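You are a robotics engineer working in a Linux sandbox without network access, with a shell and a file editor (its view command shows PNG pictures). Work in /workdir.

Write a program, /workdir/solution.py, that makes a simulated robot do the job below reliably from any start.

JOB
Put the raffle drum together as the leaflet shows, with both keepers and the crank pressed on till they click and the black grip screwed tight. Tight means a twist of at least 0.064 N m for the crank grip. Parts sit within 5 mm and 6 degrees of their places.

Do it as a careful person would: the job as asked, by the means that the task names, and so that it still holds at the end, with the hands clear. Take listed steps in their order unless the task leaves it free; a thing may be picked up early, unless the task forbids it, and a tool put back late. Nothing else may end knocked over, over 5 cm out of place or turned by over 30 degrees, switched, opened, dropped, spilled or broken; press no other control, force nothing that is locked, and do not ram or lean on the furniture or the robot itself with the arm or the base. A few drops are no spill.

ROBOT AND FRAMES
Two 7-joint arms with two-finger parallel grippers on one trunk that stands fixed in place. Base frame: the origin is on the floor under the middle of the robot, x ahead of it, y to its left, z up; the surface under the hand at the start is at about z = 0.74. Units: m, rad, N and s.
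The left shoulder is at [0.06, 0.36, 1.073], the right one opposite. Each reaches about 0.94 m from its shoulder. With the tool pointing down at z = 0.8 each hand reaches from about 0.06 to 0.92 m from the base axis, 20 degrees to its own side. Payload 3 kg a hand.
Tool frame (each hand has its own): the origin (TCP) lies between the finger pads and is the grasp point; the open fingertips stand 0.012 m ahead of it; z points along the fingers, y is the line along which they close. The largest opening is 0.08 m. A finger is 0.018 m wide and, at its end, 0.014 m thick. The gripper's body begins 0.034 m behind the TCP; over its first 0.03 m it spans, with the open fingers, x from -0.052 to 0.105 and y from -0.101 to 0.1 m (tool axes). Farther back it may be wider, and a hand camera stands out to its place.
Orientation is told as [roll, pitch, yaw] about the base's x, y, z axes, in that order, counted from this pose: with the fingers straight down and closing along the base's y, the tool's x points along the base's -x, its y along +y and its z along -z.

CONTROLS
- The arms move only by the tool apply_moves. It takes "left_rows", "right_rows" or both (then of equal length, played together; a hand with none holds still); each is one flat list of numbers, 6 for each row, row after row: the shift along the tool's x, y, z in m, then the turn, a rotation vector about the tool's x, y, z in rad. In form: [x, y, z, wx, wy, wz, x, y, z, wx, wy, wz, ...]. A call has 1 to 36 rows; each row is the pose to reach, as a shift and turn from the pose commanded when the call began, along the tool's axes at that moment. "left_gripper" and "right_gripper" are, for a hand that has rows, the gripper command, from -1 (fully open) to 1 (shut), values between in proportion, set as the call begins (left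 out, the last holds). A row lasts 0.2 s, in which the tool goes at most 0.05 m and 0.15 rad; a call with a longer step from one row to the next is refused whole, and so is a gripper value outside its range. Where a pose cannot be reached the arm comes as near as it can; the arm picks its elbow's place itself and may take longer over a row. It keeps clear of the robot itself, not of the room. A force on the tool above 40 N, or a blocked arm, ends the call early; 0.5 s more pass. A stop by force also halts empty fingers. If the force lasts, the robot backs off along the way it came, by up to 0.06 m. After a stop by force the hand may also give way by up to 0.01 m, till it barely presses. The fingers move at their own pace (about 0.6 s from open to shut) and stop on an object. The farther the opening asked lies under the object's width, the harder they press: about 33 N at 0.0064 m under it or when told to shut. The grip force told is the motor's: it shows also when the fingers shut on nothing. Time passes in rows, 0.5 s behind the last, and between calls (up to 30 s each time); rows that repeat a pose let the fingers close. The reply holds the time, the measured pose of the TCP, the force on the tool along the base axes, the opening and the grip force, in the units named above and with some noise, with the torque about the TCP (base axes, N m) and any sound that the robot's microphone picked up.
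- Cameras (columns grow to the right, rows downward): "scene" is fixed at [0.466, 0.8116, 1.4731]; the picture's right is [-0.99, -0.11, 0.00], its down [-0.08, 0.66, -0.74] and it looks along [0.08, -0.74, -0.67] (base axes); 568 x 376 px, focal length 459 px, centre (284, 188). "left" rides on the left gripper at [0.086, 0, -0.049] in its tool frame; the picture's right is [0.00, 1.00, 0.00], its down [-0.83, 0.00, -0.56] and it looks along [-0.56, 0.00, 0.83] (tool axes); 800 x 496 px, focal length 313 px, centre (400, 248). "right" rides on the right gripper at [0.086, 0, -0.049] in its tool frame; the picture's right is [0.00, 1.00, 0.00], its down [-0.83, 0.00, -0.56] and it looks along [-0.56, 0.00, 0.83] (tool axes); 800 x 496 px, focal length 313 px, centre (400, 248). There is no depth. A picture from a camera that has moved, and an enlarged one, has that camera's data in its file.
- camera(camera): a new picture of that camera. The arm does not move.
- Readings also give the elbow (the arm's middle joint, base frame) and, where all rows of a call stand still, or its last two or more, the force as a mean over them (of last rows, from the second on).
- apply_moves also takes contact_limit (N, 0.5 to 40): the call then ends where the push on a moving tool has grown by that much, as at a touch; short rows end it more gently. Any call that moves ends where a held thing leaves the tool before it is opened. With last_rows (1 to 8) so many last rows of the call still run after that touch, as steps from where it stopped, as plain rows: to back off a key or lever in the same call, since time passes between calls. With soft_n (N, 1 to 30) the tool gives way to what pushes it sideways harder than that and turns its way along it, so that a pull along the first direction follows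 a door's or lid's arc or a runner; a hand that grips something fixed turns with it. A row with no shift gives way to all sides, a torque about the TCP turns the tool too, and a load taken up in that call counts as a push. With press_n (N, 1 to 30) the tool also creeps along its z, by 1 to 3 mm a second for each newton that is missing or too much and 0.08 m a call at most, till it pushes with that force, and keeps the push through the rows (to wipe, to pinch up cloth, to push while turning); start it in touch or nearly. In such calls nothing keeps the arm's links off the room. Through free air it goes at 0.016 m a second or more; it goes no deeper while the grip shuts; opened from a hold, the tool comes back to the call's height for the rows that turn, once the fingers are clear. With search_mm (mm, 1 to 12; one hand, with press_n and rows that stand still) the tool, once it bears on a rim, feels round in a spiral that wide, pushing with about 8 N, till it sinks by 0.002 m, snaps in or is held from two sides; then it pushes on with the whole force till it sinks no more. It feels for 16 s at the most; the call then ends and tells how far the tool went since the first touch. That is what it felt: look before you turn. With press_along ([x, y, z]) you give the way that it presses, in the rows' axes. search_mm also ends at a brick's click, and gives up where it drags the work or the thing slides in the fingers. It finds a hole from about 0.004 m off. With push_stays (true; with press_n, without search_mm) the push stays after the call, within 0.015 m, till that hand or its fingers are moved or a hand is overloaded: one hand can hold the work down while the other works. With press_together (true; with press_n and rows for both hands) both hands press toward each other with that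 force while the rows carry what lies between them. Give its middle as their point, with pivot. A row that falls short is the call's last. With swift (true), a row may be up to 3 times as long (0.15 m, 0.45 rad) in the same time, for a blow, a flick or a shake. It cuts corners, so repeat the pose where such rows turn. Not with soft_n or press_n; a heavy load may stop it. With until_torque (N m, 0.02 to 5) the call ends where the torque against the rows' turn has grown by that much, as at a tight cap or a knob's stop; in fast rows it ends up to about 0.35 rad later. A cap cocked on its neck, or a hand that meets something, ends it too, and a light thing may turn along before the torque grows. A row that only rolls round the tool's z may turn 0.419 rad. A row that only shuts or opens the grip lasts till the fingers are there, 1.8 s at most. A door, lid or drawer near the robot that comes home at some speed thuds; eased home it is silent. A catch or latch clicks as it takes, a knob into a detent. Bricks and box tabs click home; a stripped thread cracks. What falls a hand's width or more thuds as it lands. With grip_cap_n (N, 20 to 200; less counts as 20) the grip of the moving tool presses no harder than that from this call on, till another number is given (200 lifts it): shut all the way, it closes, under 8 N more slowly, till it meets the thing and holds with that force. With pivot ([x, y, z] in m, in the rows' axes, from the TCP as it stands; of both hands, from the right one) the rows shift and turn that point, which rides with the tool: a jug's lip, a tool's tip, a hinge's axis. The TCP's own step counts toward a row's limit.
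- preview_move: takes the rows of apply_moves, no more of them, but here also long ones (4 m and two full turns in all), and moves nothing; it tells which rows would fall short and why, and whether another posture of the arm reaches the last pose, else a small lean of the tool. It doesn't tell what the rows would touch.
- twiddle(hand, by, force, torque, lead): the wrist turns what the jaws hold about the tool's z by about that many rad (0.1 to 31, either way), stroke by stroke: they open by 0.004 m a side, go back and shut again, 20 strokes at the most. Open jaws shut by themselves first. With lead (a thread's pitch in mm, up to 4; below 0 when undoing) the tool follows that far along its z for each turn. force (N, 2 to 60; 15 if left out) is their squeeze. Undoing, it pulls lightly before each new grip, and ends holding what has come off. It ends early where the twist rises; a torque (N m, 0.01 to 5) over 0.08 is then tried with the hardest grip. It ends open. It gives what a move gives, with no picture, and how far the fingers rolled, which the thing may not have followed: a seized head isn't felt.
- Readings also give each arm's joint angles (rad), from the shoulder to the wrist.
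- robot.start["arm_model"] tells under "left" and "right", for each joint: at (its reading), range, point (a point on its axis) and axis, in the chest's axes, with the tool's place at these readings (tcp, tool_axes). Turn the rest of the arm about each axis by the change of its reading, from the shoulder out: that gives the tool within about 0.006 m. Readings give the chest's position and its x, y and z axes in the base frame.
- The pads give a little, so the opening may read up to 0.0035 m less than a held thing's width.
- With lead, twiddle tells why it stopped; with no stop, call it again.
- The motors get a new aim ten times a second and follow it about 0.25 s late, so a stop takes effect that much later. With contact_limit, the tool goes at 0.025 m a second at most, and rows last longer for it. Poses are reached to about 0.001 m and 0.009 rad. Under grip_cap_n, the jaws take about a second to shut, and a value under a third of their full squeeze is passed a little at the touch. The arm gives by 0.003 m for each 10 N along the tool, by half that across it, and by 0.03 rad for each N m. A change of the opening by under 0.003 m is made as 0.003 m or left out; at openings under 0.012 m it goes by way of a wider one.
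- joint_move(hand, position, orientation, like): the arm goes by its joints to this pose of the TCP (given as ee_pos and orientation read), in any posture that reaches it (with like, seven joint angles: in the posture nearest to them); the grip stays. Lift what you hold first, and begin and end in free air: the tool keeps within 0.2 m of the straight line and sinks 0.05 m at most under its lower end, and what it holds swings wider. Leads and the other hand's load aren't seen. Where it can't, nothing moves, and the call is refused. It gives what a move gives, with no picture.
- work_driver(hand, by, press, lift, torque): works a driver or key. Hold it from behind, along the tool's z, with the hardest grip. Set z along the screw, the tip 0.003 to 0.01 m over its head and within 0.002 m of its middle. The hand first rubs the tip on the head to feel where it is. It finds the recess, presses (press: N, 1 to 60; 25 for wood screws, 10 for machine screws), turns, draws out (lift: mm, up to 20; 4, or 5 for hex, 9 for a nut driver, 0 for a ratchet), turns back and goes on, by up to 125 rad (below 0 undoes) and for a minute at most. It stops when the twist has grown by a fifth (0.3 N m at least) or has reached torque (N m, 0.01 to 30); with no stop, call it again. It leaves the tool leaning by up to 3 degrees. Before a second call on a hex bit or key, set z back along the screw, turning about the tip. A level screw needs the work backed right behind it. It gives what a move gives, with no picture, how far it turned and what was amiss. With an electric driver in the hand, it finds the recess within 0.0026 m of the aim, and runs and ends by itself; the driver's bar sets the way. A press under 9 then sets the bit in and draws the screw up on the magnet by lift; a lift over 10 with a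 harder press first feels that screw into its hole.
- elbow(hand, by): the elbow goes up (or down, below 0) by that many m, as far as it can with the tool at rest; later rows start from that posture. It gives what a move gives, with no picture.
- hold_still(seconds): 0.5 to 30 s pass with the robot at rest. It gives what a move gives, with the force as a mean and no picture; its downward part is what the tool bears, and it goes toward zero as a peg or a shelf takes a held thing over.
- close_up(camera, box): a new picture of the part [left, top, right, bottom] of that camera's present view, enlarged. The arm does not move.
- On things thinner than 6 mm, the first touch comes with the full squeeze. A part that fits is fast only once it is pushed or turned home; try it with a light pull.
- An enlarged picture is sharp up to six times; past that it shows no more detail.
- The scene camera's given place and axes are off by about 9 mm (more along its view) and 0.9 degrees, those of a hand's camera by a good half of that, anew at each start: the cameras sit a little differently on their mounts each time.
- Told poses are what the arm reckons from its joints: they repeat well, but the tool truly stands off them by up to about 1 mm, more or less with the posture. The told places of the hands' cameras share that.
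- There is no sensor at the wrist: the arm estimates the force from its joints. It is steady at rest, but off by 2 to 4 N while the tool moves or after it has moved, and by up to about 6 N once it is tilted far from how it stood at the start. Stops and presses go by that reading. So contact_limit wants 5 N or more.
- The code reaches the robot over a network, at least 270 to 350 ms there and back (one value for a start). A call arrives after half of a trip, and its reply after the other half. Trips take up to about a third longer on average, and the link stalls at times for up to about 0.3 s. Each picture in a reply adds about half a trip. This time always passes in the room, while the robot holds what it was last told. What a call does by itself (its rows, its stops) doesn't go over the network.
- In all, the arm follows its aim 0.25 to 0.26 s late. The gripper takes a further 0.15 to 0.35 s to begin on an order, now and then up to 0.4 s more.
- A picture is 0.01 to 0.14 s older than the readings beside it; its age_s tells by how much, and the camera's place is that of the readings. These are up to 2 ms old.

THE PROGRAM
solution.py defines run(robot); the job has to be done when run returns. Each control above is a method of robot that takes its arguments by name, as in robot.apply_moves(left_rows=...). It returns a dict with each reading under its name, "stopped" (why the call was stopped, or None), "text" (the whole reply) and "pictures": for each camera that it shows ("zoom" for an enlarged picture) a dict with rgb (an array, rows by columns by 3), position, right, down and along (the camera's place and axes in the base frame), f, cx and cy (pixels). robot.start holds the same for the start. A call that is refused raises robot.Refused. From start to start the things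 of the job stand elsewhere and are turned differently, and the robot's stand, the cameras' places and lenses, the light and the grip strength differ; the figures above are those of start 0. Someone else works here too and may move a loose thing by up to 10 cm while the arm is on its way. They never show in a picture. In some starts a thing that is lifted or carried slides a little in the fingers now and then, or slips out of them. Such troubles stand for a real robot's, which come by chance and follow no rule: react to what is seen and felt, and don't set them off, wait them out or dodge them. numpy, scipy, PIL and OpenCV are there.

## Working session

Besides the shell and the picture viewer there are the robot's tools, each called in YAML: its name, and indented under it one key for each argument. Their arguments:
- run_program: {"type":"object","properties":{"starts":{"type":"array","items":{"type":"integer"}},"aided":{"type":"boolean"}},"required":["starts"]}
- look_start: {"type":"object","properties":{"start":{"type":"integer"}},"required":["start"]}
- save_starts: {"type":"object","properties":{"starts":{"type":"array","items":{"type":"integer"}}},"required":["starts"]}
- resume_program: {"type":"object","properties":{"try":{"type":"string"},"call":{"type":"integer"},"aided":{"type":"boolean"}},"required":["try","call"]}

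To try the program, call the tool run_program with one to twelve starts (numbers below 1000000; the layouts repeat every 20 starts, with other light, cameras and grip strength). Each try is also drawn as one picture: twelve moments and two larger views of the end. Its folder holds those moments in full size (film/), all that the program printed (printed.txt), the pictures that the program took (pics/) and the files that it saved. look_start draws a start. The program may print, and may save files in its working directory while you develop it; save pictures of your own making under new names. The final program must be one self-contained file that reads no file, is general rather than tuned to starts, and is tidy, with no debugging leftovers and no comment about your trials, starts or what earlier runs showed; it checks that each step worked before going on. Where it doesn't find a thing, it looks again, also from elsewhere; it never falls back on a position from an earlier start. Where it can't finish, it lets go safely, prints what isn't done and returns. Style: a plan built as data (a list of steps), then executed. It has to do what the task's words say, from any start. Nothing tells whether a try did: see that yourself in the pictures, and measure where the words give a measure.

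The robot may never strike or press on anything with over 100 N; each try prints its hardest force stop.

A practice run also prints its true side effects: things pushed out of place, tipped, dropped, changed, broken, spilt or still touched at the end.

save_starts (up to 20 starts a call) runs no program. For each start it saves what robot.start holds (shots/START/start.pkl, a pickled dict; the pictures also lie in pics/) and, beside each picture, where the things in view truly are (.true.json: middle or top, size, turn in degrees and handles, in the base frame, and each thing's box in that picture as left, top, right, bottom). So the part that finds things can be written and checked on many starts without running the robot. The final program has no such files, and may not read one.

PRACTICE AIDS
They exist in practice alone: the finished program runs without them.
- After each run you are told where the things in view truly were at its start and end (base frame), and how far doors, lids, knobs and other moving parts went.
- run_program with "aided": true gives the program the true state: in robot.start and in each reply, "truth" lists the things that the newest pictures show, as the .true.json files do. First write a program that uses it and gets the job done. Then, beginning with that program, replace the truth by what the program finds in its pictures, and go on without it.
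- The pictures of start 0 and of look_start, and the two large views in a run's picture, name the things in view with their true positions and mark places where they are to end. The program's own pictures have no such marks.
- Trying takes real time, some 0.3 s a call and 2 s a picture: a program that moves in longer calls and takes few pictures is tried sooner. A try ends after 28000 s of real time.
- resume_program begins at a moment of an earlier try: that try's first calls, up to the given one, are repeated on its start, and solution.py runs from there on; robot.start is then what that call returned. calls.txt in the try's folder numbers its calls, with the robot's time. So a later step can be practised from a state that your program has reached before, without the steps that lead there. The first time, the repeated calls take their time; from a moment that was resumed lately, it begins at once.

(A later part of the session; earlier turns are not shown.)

```bash
cd /workdir; cat dev/m4_arm.py dev/m5_find.py
```

```text
# ---------------------------------------------------------------- the arms

DOWN = pose(turn=np.diag([-1.0, 1, -1]))


class Setback(Exception):
    """A check has failed; the step may be tried again."""


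class Slide(Setback):
    """A part has slid so far in the fingers that its moves have to be planned anew."""


class Kinematics:
    """An arm whose joints turn about z, y, z, y, z, y, z when it stands straight up."""

    AXES = (2, 1, 2, 1, 2, 1, 2)

    def __init__(self, model, chest):
        points, axes = np.array(model["point"] + [model["tcp"]]), unit(model["axis"])
        for i, angle in enumerate(model["at"]):
            R = Rotation.from_rotvec(-angle * axes[i]).as_matrix()
            points[i + 1:] = (points[i + 1:] - points[i]) @ R.T + points[i]
            axes[i + 1:] = axes[i + 1:] @ R.T
        self.signs = np.sign(axes[range(7), self.AXES])
        self.shoulder = points[0] + chest
        self.upper, self.fore, self.hand = (np.diff(points[[0, 3, 5, 7]], axis=0)) * (1, 0, 1)
        self.low, self.high = np.array(model["range"]).T

    def links(self, q):
        """The poses of elbow, wrist and tool."""
        R = list(itertools.accumulate([turns(a, v) for a, v in zip(self.AXES, q * self.signs)], np.matmul))
        elbow = self.shoulder + R[2] @ self.upper
        wrist = elbow + R[3] @ self.fore
        return pose(elbow, R[3]), pose(wrist, R[4]), pose(wrist + R[5] @ self.hand, R[6])

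    def tool(self, q):
        return self.links(q)[2]

    def balls(self, q):
        """Centres and radii of balls that enclose the arm behind the gripper."""
        elbow, wrist, tool = self.links(q)
        balls = [(elbow, (0, 0.035, 0), 0.075), (elbow, (0, -0.035, 0), 0.075)]
        balls += [(wrist, (0, 0, z), 0.062) for z in (-0.3, -0.22, 0)]
        balls += [(wrist, (0, side * y, z), r) for side in (-1, 1)
                  for y, z, r in ((0.075, 0, 0.055), (0.08, -0.07, 0.04), (0.06, -0.14, 0.04))]
        balls += [(tool, (0, 0, z), 0.052) for z in (-0.13, -0.17, -0.21, -0.24)]
        balls += [(tool, (0.045, side * 0.045, -0.125), 0.03) for side in (-1, 1)]
        return np.array([(*apply(T, centre), radius) for T, centre, radius in balls])

    def leeway(self, q):
        """How far (rad) postures are from the joints' ends and from the stretched arm."""
        return np.minimum(np.minimum(q - self.low, self.high - q).min(-1), (q[..., 3] - 0.55) * 0.7)

    def postures(self, T, leeway=0.05):
        """Joint angles that put the tool at T, sampled over the last joint's range."""
        q7 = np.tile(np.arange(self.low[6], self.high[6], 0.02) * self.signs[6], 2)
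        branch = np.repeat([1, -1], len(q7) // 2)
        R6 = T[:3, :3] @ turns(2, -q7)
        reach = T[:3, 3] - R6 @ self.hand - self.shoulder
        l1, l2 = np.linalg.norm(self.upper), np.linalg.norm(self.fore)
        with np.errstate(invalid="ignore"):
            bend = np.arccos((np.sum(reach ** 2, 1) - l1 ** 2 - l2 ** 2) / (2 * l1 * l2))
            q4 = bend + np.arctan2(*self.upper[::2]) - np.arctan2(*self.fore[::2])
            a = turns(1, -q4) @ self.upper + self.fore
            b = np.einsum("nji,nj->ni", R6, reach)
            q6 = branch * np.arccos(a[:, 2] / np.hypot(b[:, 0], b[:, 2])) - np.arctan2(b[:, 0], b[:, 2])
        c = np.einsum("nij,nj->ni", turns(1, q6), b)
        q5 = np.arctan2(a[:, 1], a[:, 0]) - np.arctan2(c[:, 1], c[:, 0])
        R3 = R6 @ turns(1, -q6) @ turns(2, -q5) @ turns(1, -q4)
        q = np.vstack([np.c_[np.arctan2(s * R3[:, 1, 2], s * R3[:, 0, 2]), s * np.arccos(R3[:, 2, 2].clip(-1, 1)),
                             np.arctan2(s * R3[:, 2, 1], -s * R3[:, 2, 0]), q4, q5, q6, q7] for s in (1, -1)])
        q = q[~np.isnan(q).any(1)] * self.signs
        middle = (self.low + self.high) / 2
        q = wrap(q - middle) + middle
        return q[self.leeway(q) > leeway]

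    def nearest(self, T, q, leeway=0.05):
        """The posture for T that the arm takes when it comes from q on a short way, or None."""
        Q = self.postures(T, leeway)
        distance = np.linalg.norm(Q - q, axis=1)
        if len(Q) and distance.min() < 0.5 + np.dot(gap(self.tool(q), T), (7, 1.5)):
            return Q[distance.argmin()]

    def easiest(self, T):
        Q = self.postures(T)
        return Q[self.strain(Q).argmin()]

    def strain(self, q):
        """A cost that favours postures with the elbow up and the joints far from their ends."""
        return 0.25 / (self.leeway(q) + 0.05) + 0.6 * q[..., 2] ** 2 + 0.3 * q[..., 0] ** 2


class Arm:
    """One arm with its gripper and camera. It keeps count of the pose last commanded, since rows start there."""

    def __init__(self, robot, name, readings):
        self.robot, self.name, self.readings = robot, name, readings
        self.kin = Kinematics(readings["arm_model"][name], readings["chest position"])
        self.side = np.sign(self.kin.shoulder[1])
        self.parked = self.kin.easiest(pose((0.36, 0.5 * self.side, 1.12)) @ DOWN)
        self.aim, self.clicks = self.T, 0
        self.fix = self.grasp = self.load = self.way_out = None

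    def reading(self, name):
        return np.array(self.readings[f"{self.name}_{name}"])

    @property
    def T(self):
        return pose(self.reading("ee_pos"), Rotation.from_euler("xyz", self.reading("orientation")).as_matrix()) @ DOWN

    @property
    def q(self):
        return self.reading("joint angles")

    @property
    def width(self):
        return float(self.reading("width"))

    def resistance(self, way):
        return -self.reading("ft_force") @ way

    def call(self, control, **arguments):
        reply = control(**arguments)
        self.readings.update(reply)
        self.clicks += "snap" in reply["text"]
        if reply["stopped"]:
            self.aim = self.T
        if self.load and self.width < self.grasp.width / 3:
            thing, self.load, self.grasp = self.load, None, None
            thing.lay(None)
            raise Setback(f"the {thing.kind.name} slipped out of the fingers")
        return reply

    def follow(self, poses, pace=25 * MM, touch=None):
        """Goes through the poses on straight lines. With `touch` (N), tells whether a touch ended it."""
        path = [self.aim]
        for T in poses:
            start = path[-1]
            count = int(np.ceil(max(*np.divide(gap(start, T), (pace, 0.085)), 1)))
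            path += [blend(start, T, (i + 1) / count) for i in range(count)]
        options = {"contact_limit": touch} if touch else {}
        for first in range(1, len(path), 36):
            rows = [twist(inv(self.aim) @ T) for T in path[first:first + 36]]
            self.aim = path[first:first + 36][-1]
            stopped = self.call(self.robot.apply_moves, **{f"{self.name}_rows": np.ravel(rows).tolist()},
                                **options)["stopped"]
            if stopped and not touch:
                raise Setback(f"the {self.name} arm was stopped: {stopped}")
            if stopped:
                return True
            if np.any(np.greater(gap(self.T, self.aim), (0.025, 0.12))):
                self.swing(self.q)
                raise Setback(f"the {self.name} arm fell short of its aim")
        return False

    def jaws(self, opening):
        command = float(np.clip(1 - opening / 0.04, -1, 1))
        self.call(self.robot.apply_moves, **{f"{self.name}_rows": [0.0] * 6, f"{self.name}_gripper": command})

    def swing(self, q):
        """Goes to a posture by the joints, in strides that the arm accepts."""
        stops = np.linspace(self.q, q, 4 * int(np.abs(q - self.q)[:6].max() / 0.9 + 1) + 1)
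        while len(stops) > 1:
            stride = next((n for n in (4, 2, 3, 1, 5, 6, 8) if n < len(stops) and self.reaches(stops[n])), None)
            if stride is None:
                raise Setback(f"the {self.name} arm refused a move")
            stops = stops[stride:]

    def reaches(self, q):
        """Makes one move by the joints; tells whether it was accepted."""
        T = self.kin.tool(q)
        R = (T @ DOWN)[:3, :3]
        yaw = heading(R[:, 0])
        R = turns(2, -yaw) @ R
        angles = np.array([np.arctan2(-R[1, 2], R[1, 1]), np.arctan2(-R[2, 0], R[0, 0]), yaw])
        before, self.aim = self.aim, T
        try:
            stopped = self.call(self.robot.joint_move, hand=self.name, position=T[:3, 3].tolist(),
                                orientation=angles.tolist(), like=q.tolist())["stopped"]
        except self.robot.Refused:
            self.aim = before
            return False
        if stopped:
            raise Setback(f"the {self.name} arm was stopped: {stopped}")
        return True

    def picture(self, points=None, zoom=4):
        """The camera's whole picture, or the part of it around some points, enlarged."""
        if points is not None:
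            whole = self.robot.start["pictures"][self.name]
            size = np.array(whole["rgb"].shape[1::-1])
            local = apply(inv(self.T @ MOUNT @ self.fix), points)
            pixels = (whole["f"] * local[:, :2] / np.maximum(local[:, 2:], 1e-3) + size / 2).clip(0, size)
            half = size / 2 * max(1 / zoom, *(np.ptp(pixels, axis=0) + 50) / size)
            if half[0] < 0.45 * size[0]:
                middle = ((pixels.min(0) + pixels.max(0)) / 2).clip(half, size - half)
                part = np.r_[middle - half, middle + half].clip(0, np.r_[size, size]).tolist()
                return self.robot.close_up(camera=self.name, box=part)["pictures"]["zoom"]
        return self.robot.camera(camera=self.name)["pictures"][self.name]

    def calibrate(self):
        """Finds how the camera sits on its mount; tells whether that worked."""
        self.jaws(0.08)
        self.fix, _ = locate_camera([self.picture()], np.eye(4), 4 * MM, steps=4)
        pads = [self.picture(apply(self.T, [(0, y, 0.002)]), zoom=5) for y in (-0.045, 0.045)]
        fix, score = locate_camera(pads, self.fix, 1 * MM)
        self.fix = fix if score > 0.8 else None
        return score > 0.8


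# ---------------------------------------------------------------- finding things on the table

TABLE = 0.741
AREA = np.array([(0.18, -0.7), (1.15, 0.7)])


class Overhead:
    """Views redrawn as seen from above, at any height over the table."""

    def __init__(self, views, cell, area=AREA):
        self.views, self.cell, self.origin = views, cell, area[0]
        self.grid = np.dstack(np.meshgrid(*(np.arange(a, b, cell) for a, b in area.T), indexing="ij"))
        self.shape = self.grid.shape[:2]
        self.masks = [np.where(v.covered(v.screens, 2), 0, 255).astype(np.uint8) for v in views]
        self.fields = {}

    def pictures(self, height):
        """Each view's picture at that height, and where it is valid."""
        for view, mask in zip(self.views, self.masks):
            to_camera = (inv(view.camera) @ pose((*self.origin, TABLE + height)))[:3]
            lens = np.array([(view.f, 0, view.middle[0]), (0, view.f, view.middle[1]), Z])
            H = lens @ to_camera[:, (1, 0, 3)] * (self.cell, self.cell, 1)
            rgb, valid = (cv2.warpPerspective(image, H, self.shape[::-1],
                                              flags=cv2.INTER_LINEAR | cv2.WARP_INVERSE_MAP)
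                          for image in (view.rgb, mask))
            yield rgb, cv2.erode(valid, np.ones((5, 5))) > 250

    def field(self, height):
        """The direction of the edges (as a doubled angle), strong where all views agree on it."""
        level = round(height / self.cell)
        if level not in self.fields:
            total, count = np.zeros((2, *self.shape), np.float32), np.zeros(self.shape, np.float32)
            for rgb, valid in self.pictures(level * self.cell):
                xx, yy, xy = gradient_products(rgb, 0.8)
                total += np.array([yy - xx, -2 * xy]) * (valid / (xx + yy + 0.03))
                count += valid
            self.fields[level] = total / np.maximum(count, 0.6 * len(self.views))
        return self.fields[level]

    def near_tone(self, tone, height):
        """The cells near which a third of the views or more show that tone."""
        points = np.dstack([self.grid, np.full(self.shape, TABLE + height)])
        votes = sum(cv2.remap(cv2.blur(v.tones[tone].astype(np.float32), (11, 11)),
                              v.project(points).astype(np.float32), None, cv2.INTER_NEAREST) > 0.1
                    for v in self.views)
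        return votes >= len(self.views) / 4

    def candidates(self, kind, rest, count):
        """The poses in which a thing resting that way lines up best with the edges."""
        at, along, _ = kind.solid.seen_edges(apply(inv(rest), 5 * Z))
        at, along = apply(rest, at), along @ rest[:3, :3].T
        chosen = spread(at, 60)
        at, angles = at[chosen], heading(along[chosen].T)
        middle = (at[:, :2].min(0) + at[:, :2].max(0)) / 2
        flat = (at[:, :2] - middle) / self.cell
        rim = int(np.linalg.norm(flat, axis=1).max()) + 2
        fields = {z: np.pad(self.field(z * self.cell), ((0, 0), (rim, rim), (rim, rim)))
                  for z in set(np.round(at[:, 2] / self.cell))}
        best, best_yaw = np.zeros((2, *self.shape), np.float32)
        for yaw in np.linspace(0, 2 * np.pi, 2 * rim + 8, endpoint=False):
            score = np.zeros(self.shape, np.float32)
            cells = np.round(flat @ turns(2, yaw)[:2, :2].T).astype(int) + rim
            for (i, j), z, angle in zip(cells, np.round(at[:, 2] / self.cell), 2 * (angles + yaw)):
                for plane, weight in zip(fields[z], (np.cos(angle), np.sin(angle))):
                    cv2.scaleAdd(plane[i:i + self.shape[0], j:j + self.shape[1]], weight / len(at), score, score)
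            best_yaw[score > best] = yaw
            best = np.maximum(best, score)
        if kind.tone:
            best *= self.near_tone(kind.tone, apply(rest, kind.solid.centre)[2])
        peaks = np.argwhere((best > 0.15) & (best == cv2.dilate(best, np.ones((7, 7)))))
        peaks = sorted(map(tuple, peaks), key=lambda p: -best[p])[:count]
        return [(best[p], pose((*self.grid[p], TABLE), Z * best_yaw[p]) @ pose((*-middle, 0)) @ rest) for p in peaks]


def gradient_products(rgb, blur):
    dx, dy = (cv2.Sobel(np.sqrt(rgb + 10), -1, *order, scale=1 / 8) for order in ((0, 1), (1, 0)))
    return [cv2.GaussianBlur(cv2.transform(a * b, np.ones((1, 3))), (0, 0), blur)
            for a, b in ((dx, dx), (dy, dy), (dx, dy))]


def tone_match(kind, T, views):
    """How well the thing's colour fills its outline and stops there, in the better half of the views."""
    matches = []
    for view in views:
        free = ~view.covered(view.screens, 1)
        inner, near, far = (view.covered([(kind.solid, T)], grow) & free for grow in (0, 2, 6))
        if inner.sum() > 30:
            tone = view.tones[kind.tone]
            matches.append(tone[inner].mean() - 2 * tone[far & ~near].sum() / max((far & ~near).sum(), 1))
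    return np.mean(sorted(matches)[len(matches) // 2:]) if matches else 0.0


def fit_lying(solid, T, views, reach=5 * MM):
    return fit(solid, T, views, (10, 10, 0.6, 0.05, 0.05, 8), pose(apply(T, solid.centre)), reach)


def end_for_end(solid, T):
    middle = pose(apply(T, solid.centre * (solid is not DRUM)))
    return middle @ spin(Z, np.pi) @ inv(middle) @ T


def right_way_round(kind, T, views):
    """Decides between a lying thing's pose and the same turned end for end; tells whether that is beyond doubt."""
    ways = [T, end_for_end(kind.solid, T)]
    if kind is DRUMS:
        marks = [evidence(SQUARE_END, way, views, [(DRUM, way)]) for way in ways]
        return ways[np.argmax(marks)], np.ptp(marks) > 60
    found, turned = (fit_lying(kind.solid, way, views) for way in ways)
    return turned.T if turned.score > found.score + 0.03 else T, True


def sightings(kind, overhead, taken, rests):
    """Where a thing of that kind may lie outside the solids `taken`, with the merit of each sighting, best first."""
    found = []
    for rest in rests:
        free = ((score, T) for score, T in overhead.candidates(kind, rest, 30)
                if all(clearance(kind.solid, T, *body, 0) > -4 * MM for body in taken))
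        for score, T in itertools.islice(free, 5 if kind.tone else 2):
            best = fit_lying(kind.solid, T, overhead.views, max(2 * overhead.cell, 5 * MM))
            best.score += score + (tone_match(kind, best.T, overhead.views) if kind.tone else 0)
            found.append(best)
    return sorted(found, reverse=True)


def any_rest(kind):
    """A part's ways to lie: on the table, on the sign's rest or the like, or on the base."""
    return [pose(height * Z) @ rest for height in (0, 0.013, 0.026) for rest in kind.rests]


def search(kind, views, taken):
    """The likeliest pose of a thing of that kind (or None), and whether that is beyond doubt."""
    overhead = Overhead(views, (4 if kind.solid.radius > 0.1 else 2.5) * MM)
    found = sightings(kind, overhead, taken, kind.rests[:1])
    if found and found[0].score > kind.merit:
        return right_way_round(kind, found[0].T, views)
    found = sightings(kind, overhead, taken, any_rest(kind)) if kind.grasps else []
    return found[0].T if found and found[0].score > 0.6 * kind.merit else None, False


def examine(kind, T, views):
    """The pose, lying or leaning, that enlarged views show for a part near T; None if they don't show one."""
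    solid, middle = kind.solid, apply(T, kind.solid.centre)[:2]
    overhead = Overhead(views, solid.radius / 30, np.array([middle - 2.2 * solid.radius, middle + 2.2 * solid.radius]))
    lying = [found.T for found in sightings(kind, overhead, [], any_rest(kind))[:10]]
    lying += [fit_lying(solid, end_for_end(solid, T), views).T for T in lying]
    leaning = [fit(solid, T, views, (5, 5, 5, 10, 10, 10), pose(apply(T, solid.centre)), 6 * MM).T for T in lying]
    merits = [evidence(solid, T, views) * weight for poses, weight in ((lying, 1.2), (leaning, 1)) for T in poses]
    best = (lying + leaning)[np.argmax(merits)]
    if max(merits) > 0:
        return right_way_round(kind, best, views)[0] if kind is DRUMS else best


class TableTop:
    """Where the table is bare (or bears only the kit), and where other things lie on it."""

    CELL = 4 * MM
    CLUTTER = 0.022

    def __init__(self, views, kit):
        fine = Overhead(views, self.CELL / 2)
        rough, seen = np.zeros((2, *fine.grid[::2, ::2].shape[:2]), int)
        for rgb, valid in fine.pictures(0):
            detail = np.sqrt(cv2.GaussianBlur(rgb, (0, 0), 0.6)) - np.sqrt(cv2.GaussianBlur(rgb, (0, 0), 1.5))
            valid = ~grown(~valid, 2)
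            rough += grown(valid & (np.linalg.norm(detail, axis=2) > 0.2), 2)[::2, ::2]
            seen += valid[::2, ::2]
        self.grid = fine.grid[::2, ::2]
        smooth = np.where(seen > 0, rough < seen.clip(max=2), self.footprint(kit, 0.05)) | self.footprint(kit, 0.008)
        _, patches = cv2.connectedComponents((~grown(~smooth, 3)).astype(np.uint8))
        self.bare = ~grown(~grown(np.isin(patches, patches[self.footprint(kit)]) & (patches > 0), 7), 4)
        rows, columns = (np.flatnonzero(count > 0.35 * count.max()) for count in map(self.bare.sum, (1, 0)))
        top = np.zeros_like(self.bare)
        top[rows[0]:rows[-1], columns[0]:columns[-1]] = True
        self.front = self.grid[rows[0], 0, 0]
        self.clutter = top & grown(~grown(self.bare, 5), 2)

    def cells(self, points):
        cells = np.round((np.asarray(points)[..., :2] - AREA[0]) / self.CELL).astype(int)
        return cells.clip(0, np.array(self.grid.shape[:2]) - 1)

    def footprint(self, bodies, margin=0.0):
        mask = np.zeros(self.grid.shape[:2], np.uint8)
        for solid, T in bodies:
            cells = self.cells(apply(T, solid.corners))[:, ::-1]
            cv2.fillConvexPoly(mask, cv2.convexHull(cells.astype(np.int32)), 1)
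        return grown(mask, round(margin / self.CELL))

    def space(self, bodies):
        """For each cell, the distance to the nearest of the bodies, other things or the table's edge."""
        return cv2.distanceTransform((self.bare & ~self.footprint(bodies)).astype(np.uint8), cv2.DIST_L2, 5) * self.CELL

    def height(self, points):
        """How high the points are over the table and the other things on it."""
        return points[:, 2] - TABLE - self.CLUTTER * self.clutter[tuple(self.cells(points).T)]


def grown(mask, cells):
    disc = cv2.getStructuringElement(cv2.MORPH_ELLIPSE, (2 * cells + 1,) * 2)
    return cv2.dilate(mask.astype(np.uint8), disc) > 0
```

```bash
cd /workdir; cat dev/m6_plan.py
```

```text
# ---------------------------------------------------------------- planning moves

BACK = pose((0, 0, -0.07))
FIRST_TURN = 4.4


@dataclass
class Obstacles:
    """Placed solids, each with the berth that it is given, and balls (x, y, z, radius)."""
    bodies: list = field(default_factory=list)
    balls: np.ndarray = field(default_factory=lambda: np.zeros((0, 4)))

    def with_bodies(self, bodies):
        return Obstacles(self.bodies + [(*body, 0) for body in bodies], self.balls)

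    def with_arm(self, arm, q, opening):
        hand = [(*body, 8 * MM) for body in gripper(arm.kin.tool(q), opening)]
        return Obstacles(self.bodies + hand, np.vstack([self.balls, arm.kin.balls(q) + (0, 0, 0, 0.015)]))

    def gap_to(self, bodies, enough=0.03):
        for solid, T in bodies:
            for other, S, berth in self.bodies:
                berth += 2 * MM * (solid is PALM)
                enough = clearance(solid, T, other, S, enough + berth) - berth
                if enough < 0:
                    return enough
            enough = np.min(solid.distance(apply(inv(T), self.balls[:, :3])) - self.balls[:, 3], initial=enough)
        return enough

    def gap_to_balls(self, balls):
        centres, radii = balls[:, :3], balls[:, 3]
        gaps = [centres[:, 2] - TABLE - TableTop.CLUTTER]
        gaps += [solid.distance(apply(inv(T), centres)) - berth for solid, T, berth in self.bodies]
        gaps += [np.linalg.norm(centres - ball[:3], axis=1) - ball[3] for ball in self.balls]
        return np.min(np.array(gaps) - radii)


@dataclass(eq=False)
class Move:
    """A hand's visit to a part at the pose T, with its postures there, drawn back empty, and lifted."""
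    arm: Arm
    grasp: Grasp
    T: np.ndarray
    cost: float
    at: np.ndarray
    back: np.ndarray
    lifted: np.ndarray = None
    action: str = None
    detail: object = None

    def meant(self, action, detail=None, cost=0.0):
        return replace(self, action=action, detail=detail, cost=self.cost + cost)


def cheapest(moves):
    return min(filter(None, moves), key=lambda move: move.cost, default=None)


class Bench:
    """What is known of the table, the things on it and the two arms."""

    def __init__(self, arms, kinds):
        self.arms = arms
        self.things = [Thing(kind) for kind in kinds]
        self.top = None
        self.mishaps = Counter()

    def the(self, kind):
        return next(thing for thing in self.things if thing.kind is kind)

    def placed(self):
        return [thing for thing in self.things if thing.place is not None]

    def lying(self):
        """The parts that lie loose."""
        return [thing for thing in self.placed() if thing.kind.grasps and thing.parent is None]

    def spare(self, kind):
        return [thing for thing in self.placed() if thing.kind is kind and not thing.joint]

    def mounted(self, kind=None):
        return [thing for thing in self.things if thing.joint and kind in (None, thing.kind)]

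    def free_seats(self, joint):
        return [(host, seat) for host in self.things if host.kind is joint.host for seat in joint.seats
                if not any(thing.parent is host and thing.seat is seat for thing in self.things)]

    def other(self, arm):
        return self.arms[arm is self.arms[0]]

    def over_table(self, bodies):
        points = np.vstack([apply(T, solid.probes) for solid, T in bodies])
        return np.min(self.top.height(points) if self.top else points[:, 2] - TABLE)


class Planner:
    """Finds moves that keep `leeway` (rad) in the joints and a `berth` round all that isn't being worked on."""

    def __init__(self, bench, leeway=0.1, berth=2 * MM):
        self.bench, self.leeway, self.berth = bench, leeway, berth

    def obstacles(self, *ignored):
        def berth(thing):
            return 0 if thing.joint else self.berth + 10 * MM * (thing.kind is LEAFLETS)
        return Obstacles([(*thing.body, berth(thing)) for thing in self.bench.placed() if thing not in ignored])

    def reach(self, arm, grasp, T, obstacles, lift=None, roll=0.0):
        """The visit with that grasp, during which the part moves by `lift` or the tool rolls; None if it can't be."""
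        kin, tool = arm.kin, T @ grasp.G
        if np.linalg.norm(tool[:3, 3] - kin.shoulder) > 1 or tool[2, 2] > 0.3:
            return None
        Q = kin.postures(tool, self.leeway)
        rolled = Q + np.eye(7)[6] * roll * kin.signs[6]
        fits = kin.leeway(rolled) > self.leeway
        if not fits.any():
            return None
        Q, strain = Q[fits], np.maximum(kin.strain(Q[fits]), kin.strain(rolled[fits]))
        ends = [tool @ BACK] + ([] if lift is None else [pose(lift) @ tool])
        room = 0.012
        for P in [tool, *(blend(tool, end, share) for end in ends for share in (0.25, 0.55, 1)), *rolling(tool, roll)]:
            hand = gripper(P, grasp.opening)
            if self.bench.over_table(hand) < 0.8 * MM or (room := obstacles.gap_to(hand, room)) < 0:
                return None
        for i in np.argsort(strain)[::8][:6]:
            postures = [Q[i]] + [kin.nearest(end, Q[i], self.leeway) for end in ends]
            if all(q is not None and obstacles.gap_to_balls(kin.balls(q)) > 5 * MM for q in postures):
                distrust = 4 * max(self.bench.mishaps[arm, grasp] - 1, 0)
                return Move(arm, grasp, T, strain[i] + grasp.cost + 1 - room / 0.012 + distrust, *postures)

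    def way_off(self, kind, T):
        """The shift that frees a loose part: off a seat that it has dropped onto, or else straight up."""
        seats = [host.T @ seat for host, seat in self.bench.free_seats(JOINT_OF[kind]) if host.joint]
        return kind.lift * next((S[:3, 2] for S in seats if gap(S, T)[0] < 0.02), Z)

    def picks(self, thing, obstacles):
        for arm, grasp, twin in itertools.product(self.bench.arms, thing.kind.grasps, thing.kind.twins):
            yield self.reach(arm, grasp, thing.T @ twin, obstacles, self.way_off(thing.kind, thing.T))

    def seating(self, arm, grasp, joint, S, obstacles):
        """The visit that puts a part on the seat at S."""
        lift = S[:3, 2] * (joint.depth * MM + joint.part.lift)
        if joint.fastening == "thread":
            return cheapest(self.reach(arm, grasp, S @ spin(Z, a * DEG), obstacles, lift, FIRST_TURN)
                            for a in range(0, 360, 15))
        return cheapest(self.reach(arm, grasp, S @ twin, obstacles, lift) for twin in joint.part.twins)

    def hold(self, arm, joint, obstacles):
        """The visit that steadies the work: the far post is held against the crank's push, and fingertips on top
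        of the drum keep it from turning with the grip."""
        if joint is SQUARE:
            thing = min(self.bench.mounted(POSTS), key=lambda post: post.seat[0, 3])
            T, grasps = thing.T, self.post_holds(thing)
        else:
            thing = self.bench.the(DRUMS)
            T, grasps = upright(thing.T), DRUM_HOLDS
        move = cheapest(self.reach(arm, grasp, T, obstacles) for grasp in grasps)
        return move and move.meant("hold", thing)

    def post_holds(self, post):
        """The grasps for a standing post; the pads have to stay under its keeper."""
        capped = any(keeper.parent is post for keeper in self.bench.mounted(KEEPERS))
        return [grasp for grasp in POST_HOLDS if not capped or grasp.G[2, 3] < 0.103]

    def turning(self, arm, crank, angle, obstacles):
        """The visit that turns the crank by its hub; near a half turn it may go either way round."""
        angles = [a for a in (angle, angle - np.copysign(2 * np.pi, angle)) if abs(a) < 3.8]
        moves = [(self.reach(arm, grasp, crank, obstacles, roll=-a), a) for grasp in CRANK_HOLDS for a in angles]
        return cheapest(move.meant("turn", a) for move, a in moves if move)

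    def landing(self, arm):
        """The visit that lowers the arm's load, however it is held, onto a free spot."""
        part, obstacles = arm.load, self.obstacles(arm.load)
        solid, moves = part.kind.solid, []
        for spot in self.spots(part, ()):
            T = pose((*spot[:2, 3], 0), Z * heading(spot[:, 1])) @ DOWN
            below = -min(apply(T @ part.place, solid.corners)[:, 2].min(), -13 * MM)
            moves.append(self.reach(arm, replace(arm.grasp, G=inv(part.place)),
                                    pose((TABLE + below) * Z) @ T @ part.place, obstacles, (0.03 + solid.radius) * Z))
        return cheapest(moves)

    def waiting(self, arm):
        """The posture in which an arm is out of the way; with a load it stays low over the bare table."""
        if arm.load:
            top, obstacles = self.bench.top, self.obstacles(arm.load)
            space = top.space([thing.body for thing in self.bench.placed() if thing is not arm.load])
            for y, z, x in itertools.product((0.45, 0.35, 0.25), (0.92, 1.0), (0.45, 0.55, 0.65)):
                T = pose((x, y * arm.side, z)) @ DOWN
                bodies = gripper(T, arm.width) + [(arm.load.kind.solid, T @ arm.load.place)]
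                if (space[tuple(top.cells(T[:3, 3]))] > 0.05 and len(arm.kin.postures(T))
                        and min(obstacles.gap_to(bodies), self.bench.over_table(bodies)) >= 0.03):
                    return arm.kin.easiest(T)
        return arm.parked

    def workable(self, joint):
        """Whether a seat is within reach with the base where it is (and, for the crank, all that follows)."""
        bench = self.bench
        fixed = self.obstacles(*bench.spare(joint.part), *bench.lying(), bench.the(CRANKS))

        def seats(arm, joint, poses):
            return any(self.seating(arm, grasp, joint, S, fixed)
                       for S in poses for grasp in joint.part.grasps if grasp.final)

        def serves(arm):
            if joint.steadied:
                raised = bench.the(BASES).T @ FORKS.seats[0] @ spin(X, np.pi) @ SQUARE.seats[0]
                if not (self.turning(arm, raised, np.pi, fixed) and seats(arm, STUD, [raised @ STUD.seats[0]])
                        and all(self.hold(bench.other(arm), held, fixed) for held in {joint, STUD})):
                    return False
            return joint is STUD or seats(arm, joint, [host.T @ seat for host, seat in bench.free_seats(joint)])

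        return any(map(serves, bench.arms))

    def in_the_way(self, bodies):
        """The lying parts that these bodies would touch or make hard to pick up."""
        now, zone = self.obstacles(*self.bench.lying()), Obstacles().with_bodies(bodies)

        def shut_in(part):
            easy, hard = (cheapest(self.picks(part, around)) for around in (now, now.with_bodies(bodies)))
            return easy is not None and (hard is None or hard.cost > easy.cost + 1.5)

        return [part for part in self.bench.lying()
                if part.kind is not SIGNS and (zone.gap_to([part.body]) < 0.012 or shut_in(part))]

    def part_for(self, joint):
        """A part that can be brought to the joint, if possible the one nearest to the base; None if there is none."""
        base = self.bench.the(BASES)
        parts = sorted(self.bench.spare(joint.part), key=lambda part: (not part.parent, gap(part.T, base.T)[0]))
        return next((part for part in parts if self.route(part, joint)), None)

    def ready(self, joint):
        """Whether the joint can be made without moving the base."""
        if joint is STUD:
            grip = self.bench.the(GRIPS)
            return self.workable(joint) and bool(grip.parent or any(self.picks(grip, self.obstacles(grip))))
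        return self.workable(joint) and bool(self.part_for(joint))

    def spots(self, thing, keep_out):
        """Poses in which a part could be laid down, on bare table and well apart from all else."""
        top, solid = self.bench.top, thing.kind.solid
        others = [other.body for other in self.bench.placed() if other is not thing]
        spare = top.space(others + list(keep_out)) - solid.radius
        merit = spare.clip(max=0.06) - 0.2 * np.linalg.norm(top.grid - (0.48, 0), axis=2)
        merit[spare < 0.012] = -np.inf
        for _ in range(6):
            if np.isfinite(merit.max()):
                spot = top.grid[np.unravel_index(merit.argmax(), merit.shape)]
                merit[np.linalg.norm(top.grid - spot, axis=2) < 0.09] = -np.inf
                for rest, yaw in itertools.product(thing.kind.rests, range(0, 360, 45)):
                    if apply(rest, solid.corners)[:, 2].min() < 1 * MM:
                        yield pose((*spot, TABLE), Z * yaw * DEG) @ rest

    def route(self, thing, joint=None, keep_out=()):
        """The cheapest picks, hand-overs and put-downs that bring a part to a seat, or else out of the way."""
        bench, kind = self.bench, thing.kind
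        obstacles = self.obstacles(thing)
        holds = list(itertools.product(bench.arms, kind.grasps))
        places = [thing.T, *self.spots(thing, keep_out)]
        meetings = [[pose((max(0.46, bench.top.front + 0.13), y, z), turns(2, yaw * DEG) @ R @ turns(1, lean * DEG))
                     for yaw in (0, 45) for R in Rotation.create_group("O").as_matrix()]
                    for y, z, lean in ((0, 0.94, 0), (0, 1.05, 0), (0, 1, 45), (-0.12, 0.96, 0), (0.12, 0.96, 0),
                                       (0, 1.13, 0), (0, 1.1, 45))]

        @cache
        def offers(hold, meeting):
            moves = (self.reach(*hold, P, obstacles) for P in meetings[meeting]
                     if obstacles.gap_to([(kind.solid, P)]) > 0.02)
            return list(filter(None, moves))

        def passes(mover, stayer):
            """Whether one arm can come and go while the other stays."""
            crowd = Obstacles().with_arm(stayer.arm, stayer.at, stayer.grasp.width)
            return all(crowd.gap_to_balls(mover.arm.kin.balls(q)) > 0
                       for q in (mover.at, *np.linspace(mover.back, mover.arm.parked, 10)))

        def hand_over(giver, taker):
            twins = [twin for twin in kind.twins if fit_together(giver[1], taker[1], twin)]
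            best = None
            for meeting in range(len(meetings) if twins else 0):
                pairs = [(given, self.reach(*taker, given.T @ twin, obstacles))
                         for given in offers(giver, meeting) for twin in twins]
                best = cheapest([best] + [taken.meant("hand_over", given, given.cost + 0.4 * meeting)
                                          for given, taken in pairs
                                          if taken and passes(taken, given) and passes(given, taken)])
                if best and best.cost < giver[1].cost + taker[1].cost + 3.5 + 0.4 * meeting:
                    break
            return best

        def visit(action, hold, place):
            around = obstacles.with_bodies(keep_out if place else ())
            lift = self.way_off(kind, places[place])
            move = cheapest(self.reach(*hold, places[place] @ twin, around, lift) for twin in kind.twins)
            return move and move.meant(action)

        def seat(hold):
            moves = [(self.seating(*hold, joint, host.T @ S, obstacles), (joint, host, S))
                     for host, S in bench.free_seats(joint)]
            return cheapest(move.meant("seat", where) for move, where in moves if move)

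        steadied = {arm: self.hold(bench.other(arm), joint, obstacles) for arm in bench.arms if joint and joint.steadied}
        start = (thing.parent, thing.parent.grasp) if thing.parent else 0
        endings = {hold: seat(hold) for hold in filter(None, [start, *holds]) if joint and hold[1].final
                   and (not joint.steadied or steadied[hold[0]])}
        endings = {hold: move for hold, move in endings.items() if move}

        def still_to_pay(state):
            if not joint:
                return 0
            return endings[state].cost if state in endings else min(m.cost for m in endings.values()) + (
                1.5 if isinstance(state, int) else 6)

        def options(state):
            """The next states, each with its toll, the least that its move may cost, and the search for that."""
            if isinstance(state, int):
                return [(hold, 0, 1.5 + hold[1].cost, partial(visit, "pick", hold, state)) for hold in holds]
            return ([(hold, 3, 3 + hold[1].cost + state[1].cost, partial(hand_over, state, hold))
                     for hold in holds if hold[0] is not state[0]]
                    + [(place, 4, 1.5, partial(visit, "put", state, place)) for place in range(1, len(places))])

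        order, done = itertools.count(), set()
        queue = [(0, 0, 0, start, [], None)]
        while queue and (endings or not joint):
            _, _, cost, state, moves, search_move = heapq.heappop(queue)
            if state in done:
                continue
            if search_move:
                least, move = search_move[0], search_move[1]()
                if move:
                    cost += max(move.cost, least)
                    heapq.heappush(queue, (cost + still_to_pay(state), -next(order), cost, state, moves + [move], None))
                continue
            if state is None or not joint and isinstance(state, int) and state > 0:
                return moves
            done.add(state)
            if state in endings:
                heapq.heappush(queue, (cost + endings[state].cost, -next(order), 0, None, moves + [endings[state]], None))
            for after, toll, least, look_for in options(state):
                heapq.heappush(queue, (cost + toll + least + still_to_pay(after), next(order), cost + toll, after,
                                       moves, (least, look_for)))

    def base_path(self, joint, movable):
        """The cheapest way to slide the base over bare table to where the joint can be made with ease."""
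        bench, top = self.bench, self.bench.top
        base = bench.the(BASES)
        start, stride = base.T, 4
        fixed = [thing for thing in bench.placed() if thing.parent is None and thing not in (base, *movable)]
        cell = top.cells(start[:3, 3])
        thinned = np.s_[cell[0] % stride::stride, cell[1] % stride::stride]

        def space_round_base(things):
            space, layers = top.space([thing.body for thing in things]), []
            for k in range(18):
                shape = top.footprint([(BASE, pose((*top.grid[40, 40], 0), start[:3, :3]) @ spin(Z, k * 10 * DEG))])
                layers.append(cv2.erode(space, shape[:81, :81].astype(np.uint8))[thinned])
            return np.array(layers * 2)

        free, centres = space_round_base(fixed), top.grid[thinned] - top.grid[tuple(cell)] + start[:2, 3]
        origin = (0, *(cell // stride))
        toll = 1 + (0.035 - free).clip(min=0) ** 2 * 1e4 + 2 * (space_round_base(movable) < np.minimum(free, 0.02))
        toll[(free < min(0.01, max(free[origin], top.CELL))) | (np.abs(centres[..., 1]) > 0.35)
             | (centres[..., 0] > max(0.74, start[0, 3] + 0.02))] = np.inf
        toll[origin] = 1
        nodes, edges = np.arange(toll.size).reshape(toll.shape), []
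        for step in list(itertools.product((-1, 0, 1), repeat=3))[:13]:
            weight = (toll + np.roll(toll, step, (0, 1, 2))) * np.linalg.norm(np.multiply(step, (1.2, 1, 1)))
            edges.append(np.array([weight, nodes, np.roll(nodes, step, (0, 1, 2))])[:, np.isfinite(weight)])
        weights, *ends = np.hstack(edges)
        costs, before = dijkstra(coo_matrix((weights, np.array(ends, int)), (toll.size,) * 2), directed=False,
                                 indices=nodes[origin], return_predecessors=True)

        def place(node):
            k, i, j = np.unravel_index(node, toll.shape)
            return pose((*centres[i, j], start[2, 3]), start[:3, :3]) @ spin(Z, k * 10 * DEG)

        goals = nodes[:, origin[1] % 2::2, origin[2] % 2::2].ravel()
        goals = sorted(goals[np.isfinite(costs[goals])], key=lambda node: costs[node] + 6 * toll.flat[node])
        try:
            for judge in (Planner(bench, 0.25, 12 * MM), self):
                for goal in goals[1:600]:
                    base.T = place(goal)
                    if judge.workable(joint) and (joint.part is not SIGNS or self.ready(joint)):
                        return [place(node) for node in traced(before, goal)]
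        finally:
            base.T = start

    def drag(self, path):
        """The visit to a post by which the base can be led farthest along the path."""
        bench, moves = self.bench, []
        base = bench.the(BASES)
        others = self.obstacles(base, *bench.mounted())
        holds = [(post, grasp) for post in bench.mounted(POSTS) for grasp in self.post_holds(post)]
        for arm, (post, grasp) in itertools.product(bench.arms, holds):
            move = self.reach(arm, grasp, post.T, self.obstacles(post))
            q, count = move and move.at, 0
            while q is not None and count + 1 < len(path):
                tool = path[count + 1] @ post.place @ grasp.G
                q = arm.kin.nearest(tool, q, 0.2)
                if (q is None or arm.kin.nearest(tool @ BACK, q, 0.15) is None
                        or min(others.gap_to(gripper(tool, grasp.opening)), others.gap_to_balls(arm.kin.balls(q))) < 0.008):
                    break
                count += 1
            if count:
                moves.append(move.meant("drag", (post, path[1:count + 1]), -5 * count))
        return cheapest(moves)

    def way(self, arm, goal):
        """Postures through which the arm can swing to the goal, clear of all else."""
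        bench, kin, other = self.bench, arm.kin, self.bench.other(arm)
        obstacles = self.obstacles(arm.load).with_arm(other, other.q, other.width)
        space = arm.load and bench.top.space([])
        sags = [] if not arm.load else [0, 15 * DEG] if arm.load.kind is DRUMS else [0]

        def room(q):
            tool = kin.tool(q)
            bodies = gripper(tool, arm.width) + [(arm.load.kind.solid, tool @ spin(Y, sag) @ arm.load.place)
                                                 for sag in sags]
            return min(obstacles.gap_to(bodies), bench.over_table(bodies), obstacles.gap_to_balls(kin.balls(q)))

        def inland(q):
            return space[tuple(bench.top.cells(kin.tool(q)[:3, 3]))] if arm.load else 0

        def escapes(q):
            """Postures with the tool raised, drawn back or drawn to the arm's own side."""
            T = kin.tool(q)
            rises = [max(height - T[2, 3], 0) * Z for height in (0.93, 1.03, 1.15)]
            inward = 0.15 * (kin.shoulder - T[:3, 3]) * (1, 1, 0)
            shifts = rises + [rises[1] + inward, rises[2] + inward, -0.1 * T[:3, 2], 0.25 * arm.side * Y]
            postures = (kin.nearest(pose(shift) @ T, q) for shift in shifts if shift.any())
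            return [posture for posture in postures if posture is not None]

        ends = [(q, 0.7 * room(q) - 1 * MM) for q in (arm.q, goal)]
        least_inland = 0.8 * min(inland(arm.q), inland(goal), 0.1)
        stations = [arm.q, goal, arm.parked, *escapes(arm.q), *escapes(goal)]
        near_ends = len(stations)
        stations = np.array(stations + [station for q in np.linspace(arm.q, goal, 5)[1:-1] for station in escapes(q)])

        def lack(q):
            """The room that is lacking; a load that strays from over the bare table counts as a little."""
            wanted = min(0.025, *(gap + 0.04 * np.abs(q - end).max() for end, gap in ends))
            return max(wanted - room(q), 0.5 * MM * (inland(q) < least_inland))

        @cache
        def blocked(i, j, bearable):
            count = int(np.abs(stations[j] - stations[i]) @ (12, 12, 10, 10, 6, 6, 4)) + 2
            return any(lack(q) > bearable for q in np.linspace(stations[i], stations[j], count)[1:-1])

        for bearable, count in itertools.product((0, 1 * MM, 8 * MM, 16 * MM), (near_ends, len(stations))):
            lengths = np.linalg.norm(stations[:count] - stations[:count, None], axis=2) + 0.3
            lengths[:, [lack(q) > bearable and i > 1 for i, q in enumerate(stations[:count])]] = 0
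            while way := traced(dijkstra(lengths, indices=0, return_predecessors=True)[1], 1)[1:]:
                leg = next((leg for leg in zip([0] + way, way) if blocked(*leg, bearable)), None)
                if leg is None:
                    return stations[way]
                lengths[leg] = 0
        raise Setback(f"the {arm.name} arm has no clear way")


def traced(before, goal):
    """The nodes that lead to the goal, given each node's predecessor."""
    return (traced(before, before[goal]) if before[goal] >= 0 else []) + [goal]


def rolling(tool, roll):
    return [tool @ spin(Z, a) for a in np.linspace(0, roll, int(np.ceil(abs(roll) / 0.2)) + 1)[1:]]


def fit_together(first, second, twin):
    """Whether two hands can hold one part with these grasps, and each can come and go while the other holds."""
    grasps = [(first, first.G), (second, twin @ second.G)]
    return all(Obstacles().with_bodies(gripper(G, holding.width)).gap_to(
        gripper(blend(H, H @ BACK, share), moving.opening)) > 3 * MM
        for (holding, G), (moving, H) in (grasps, grasps[::-1]) for share in (0, 0.3, 0.6, 1))
```

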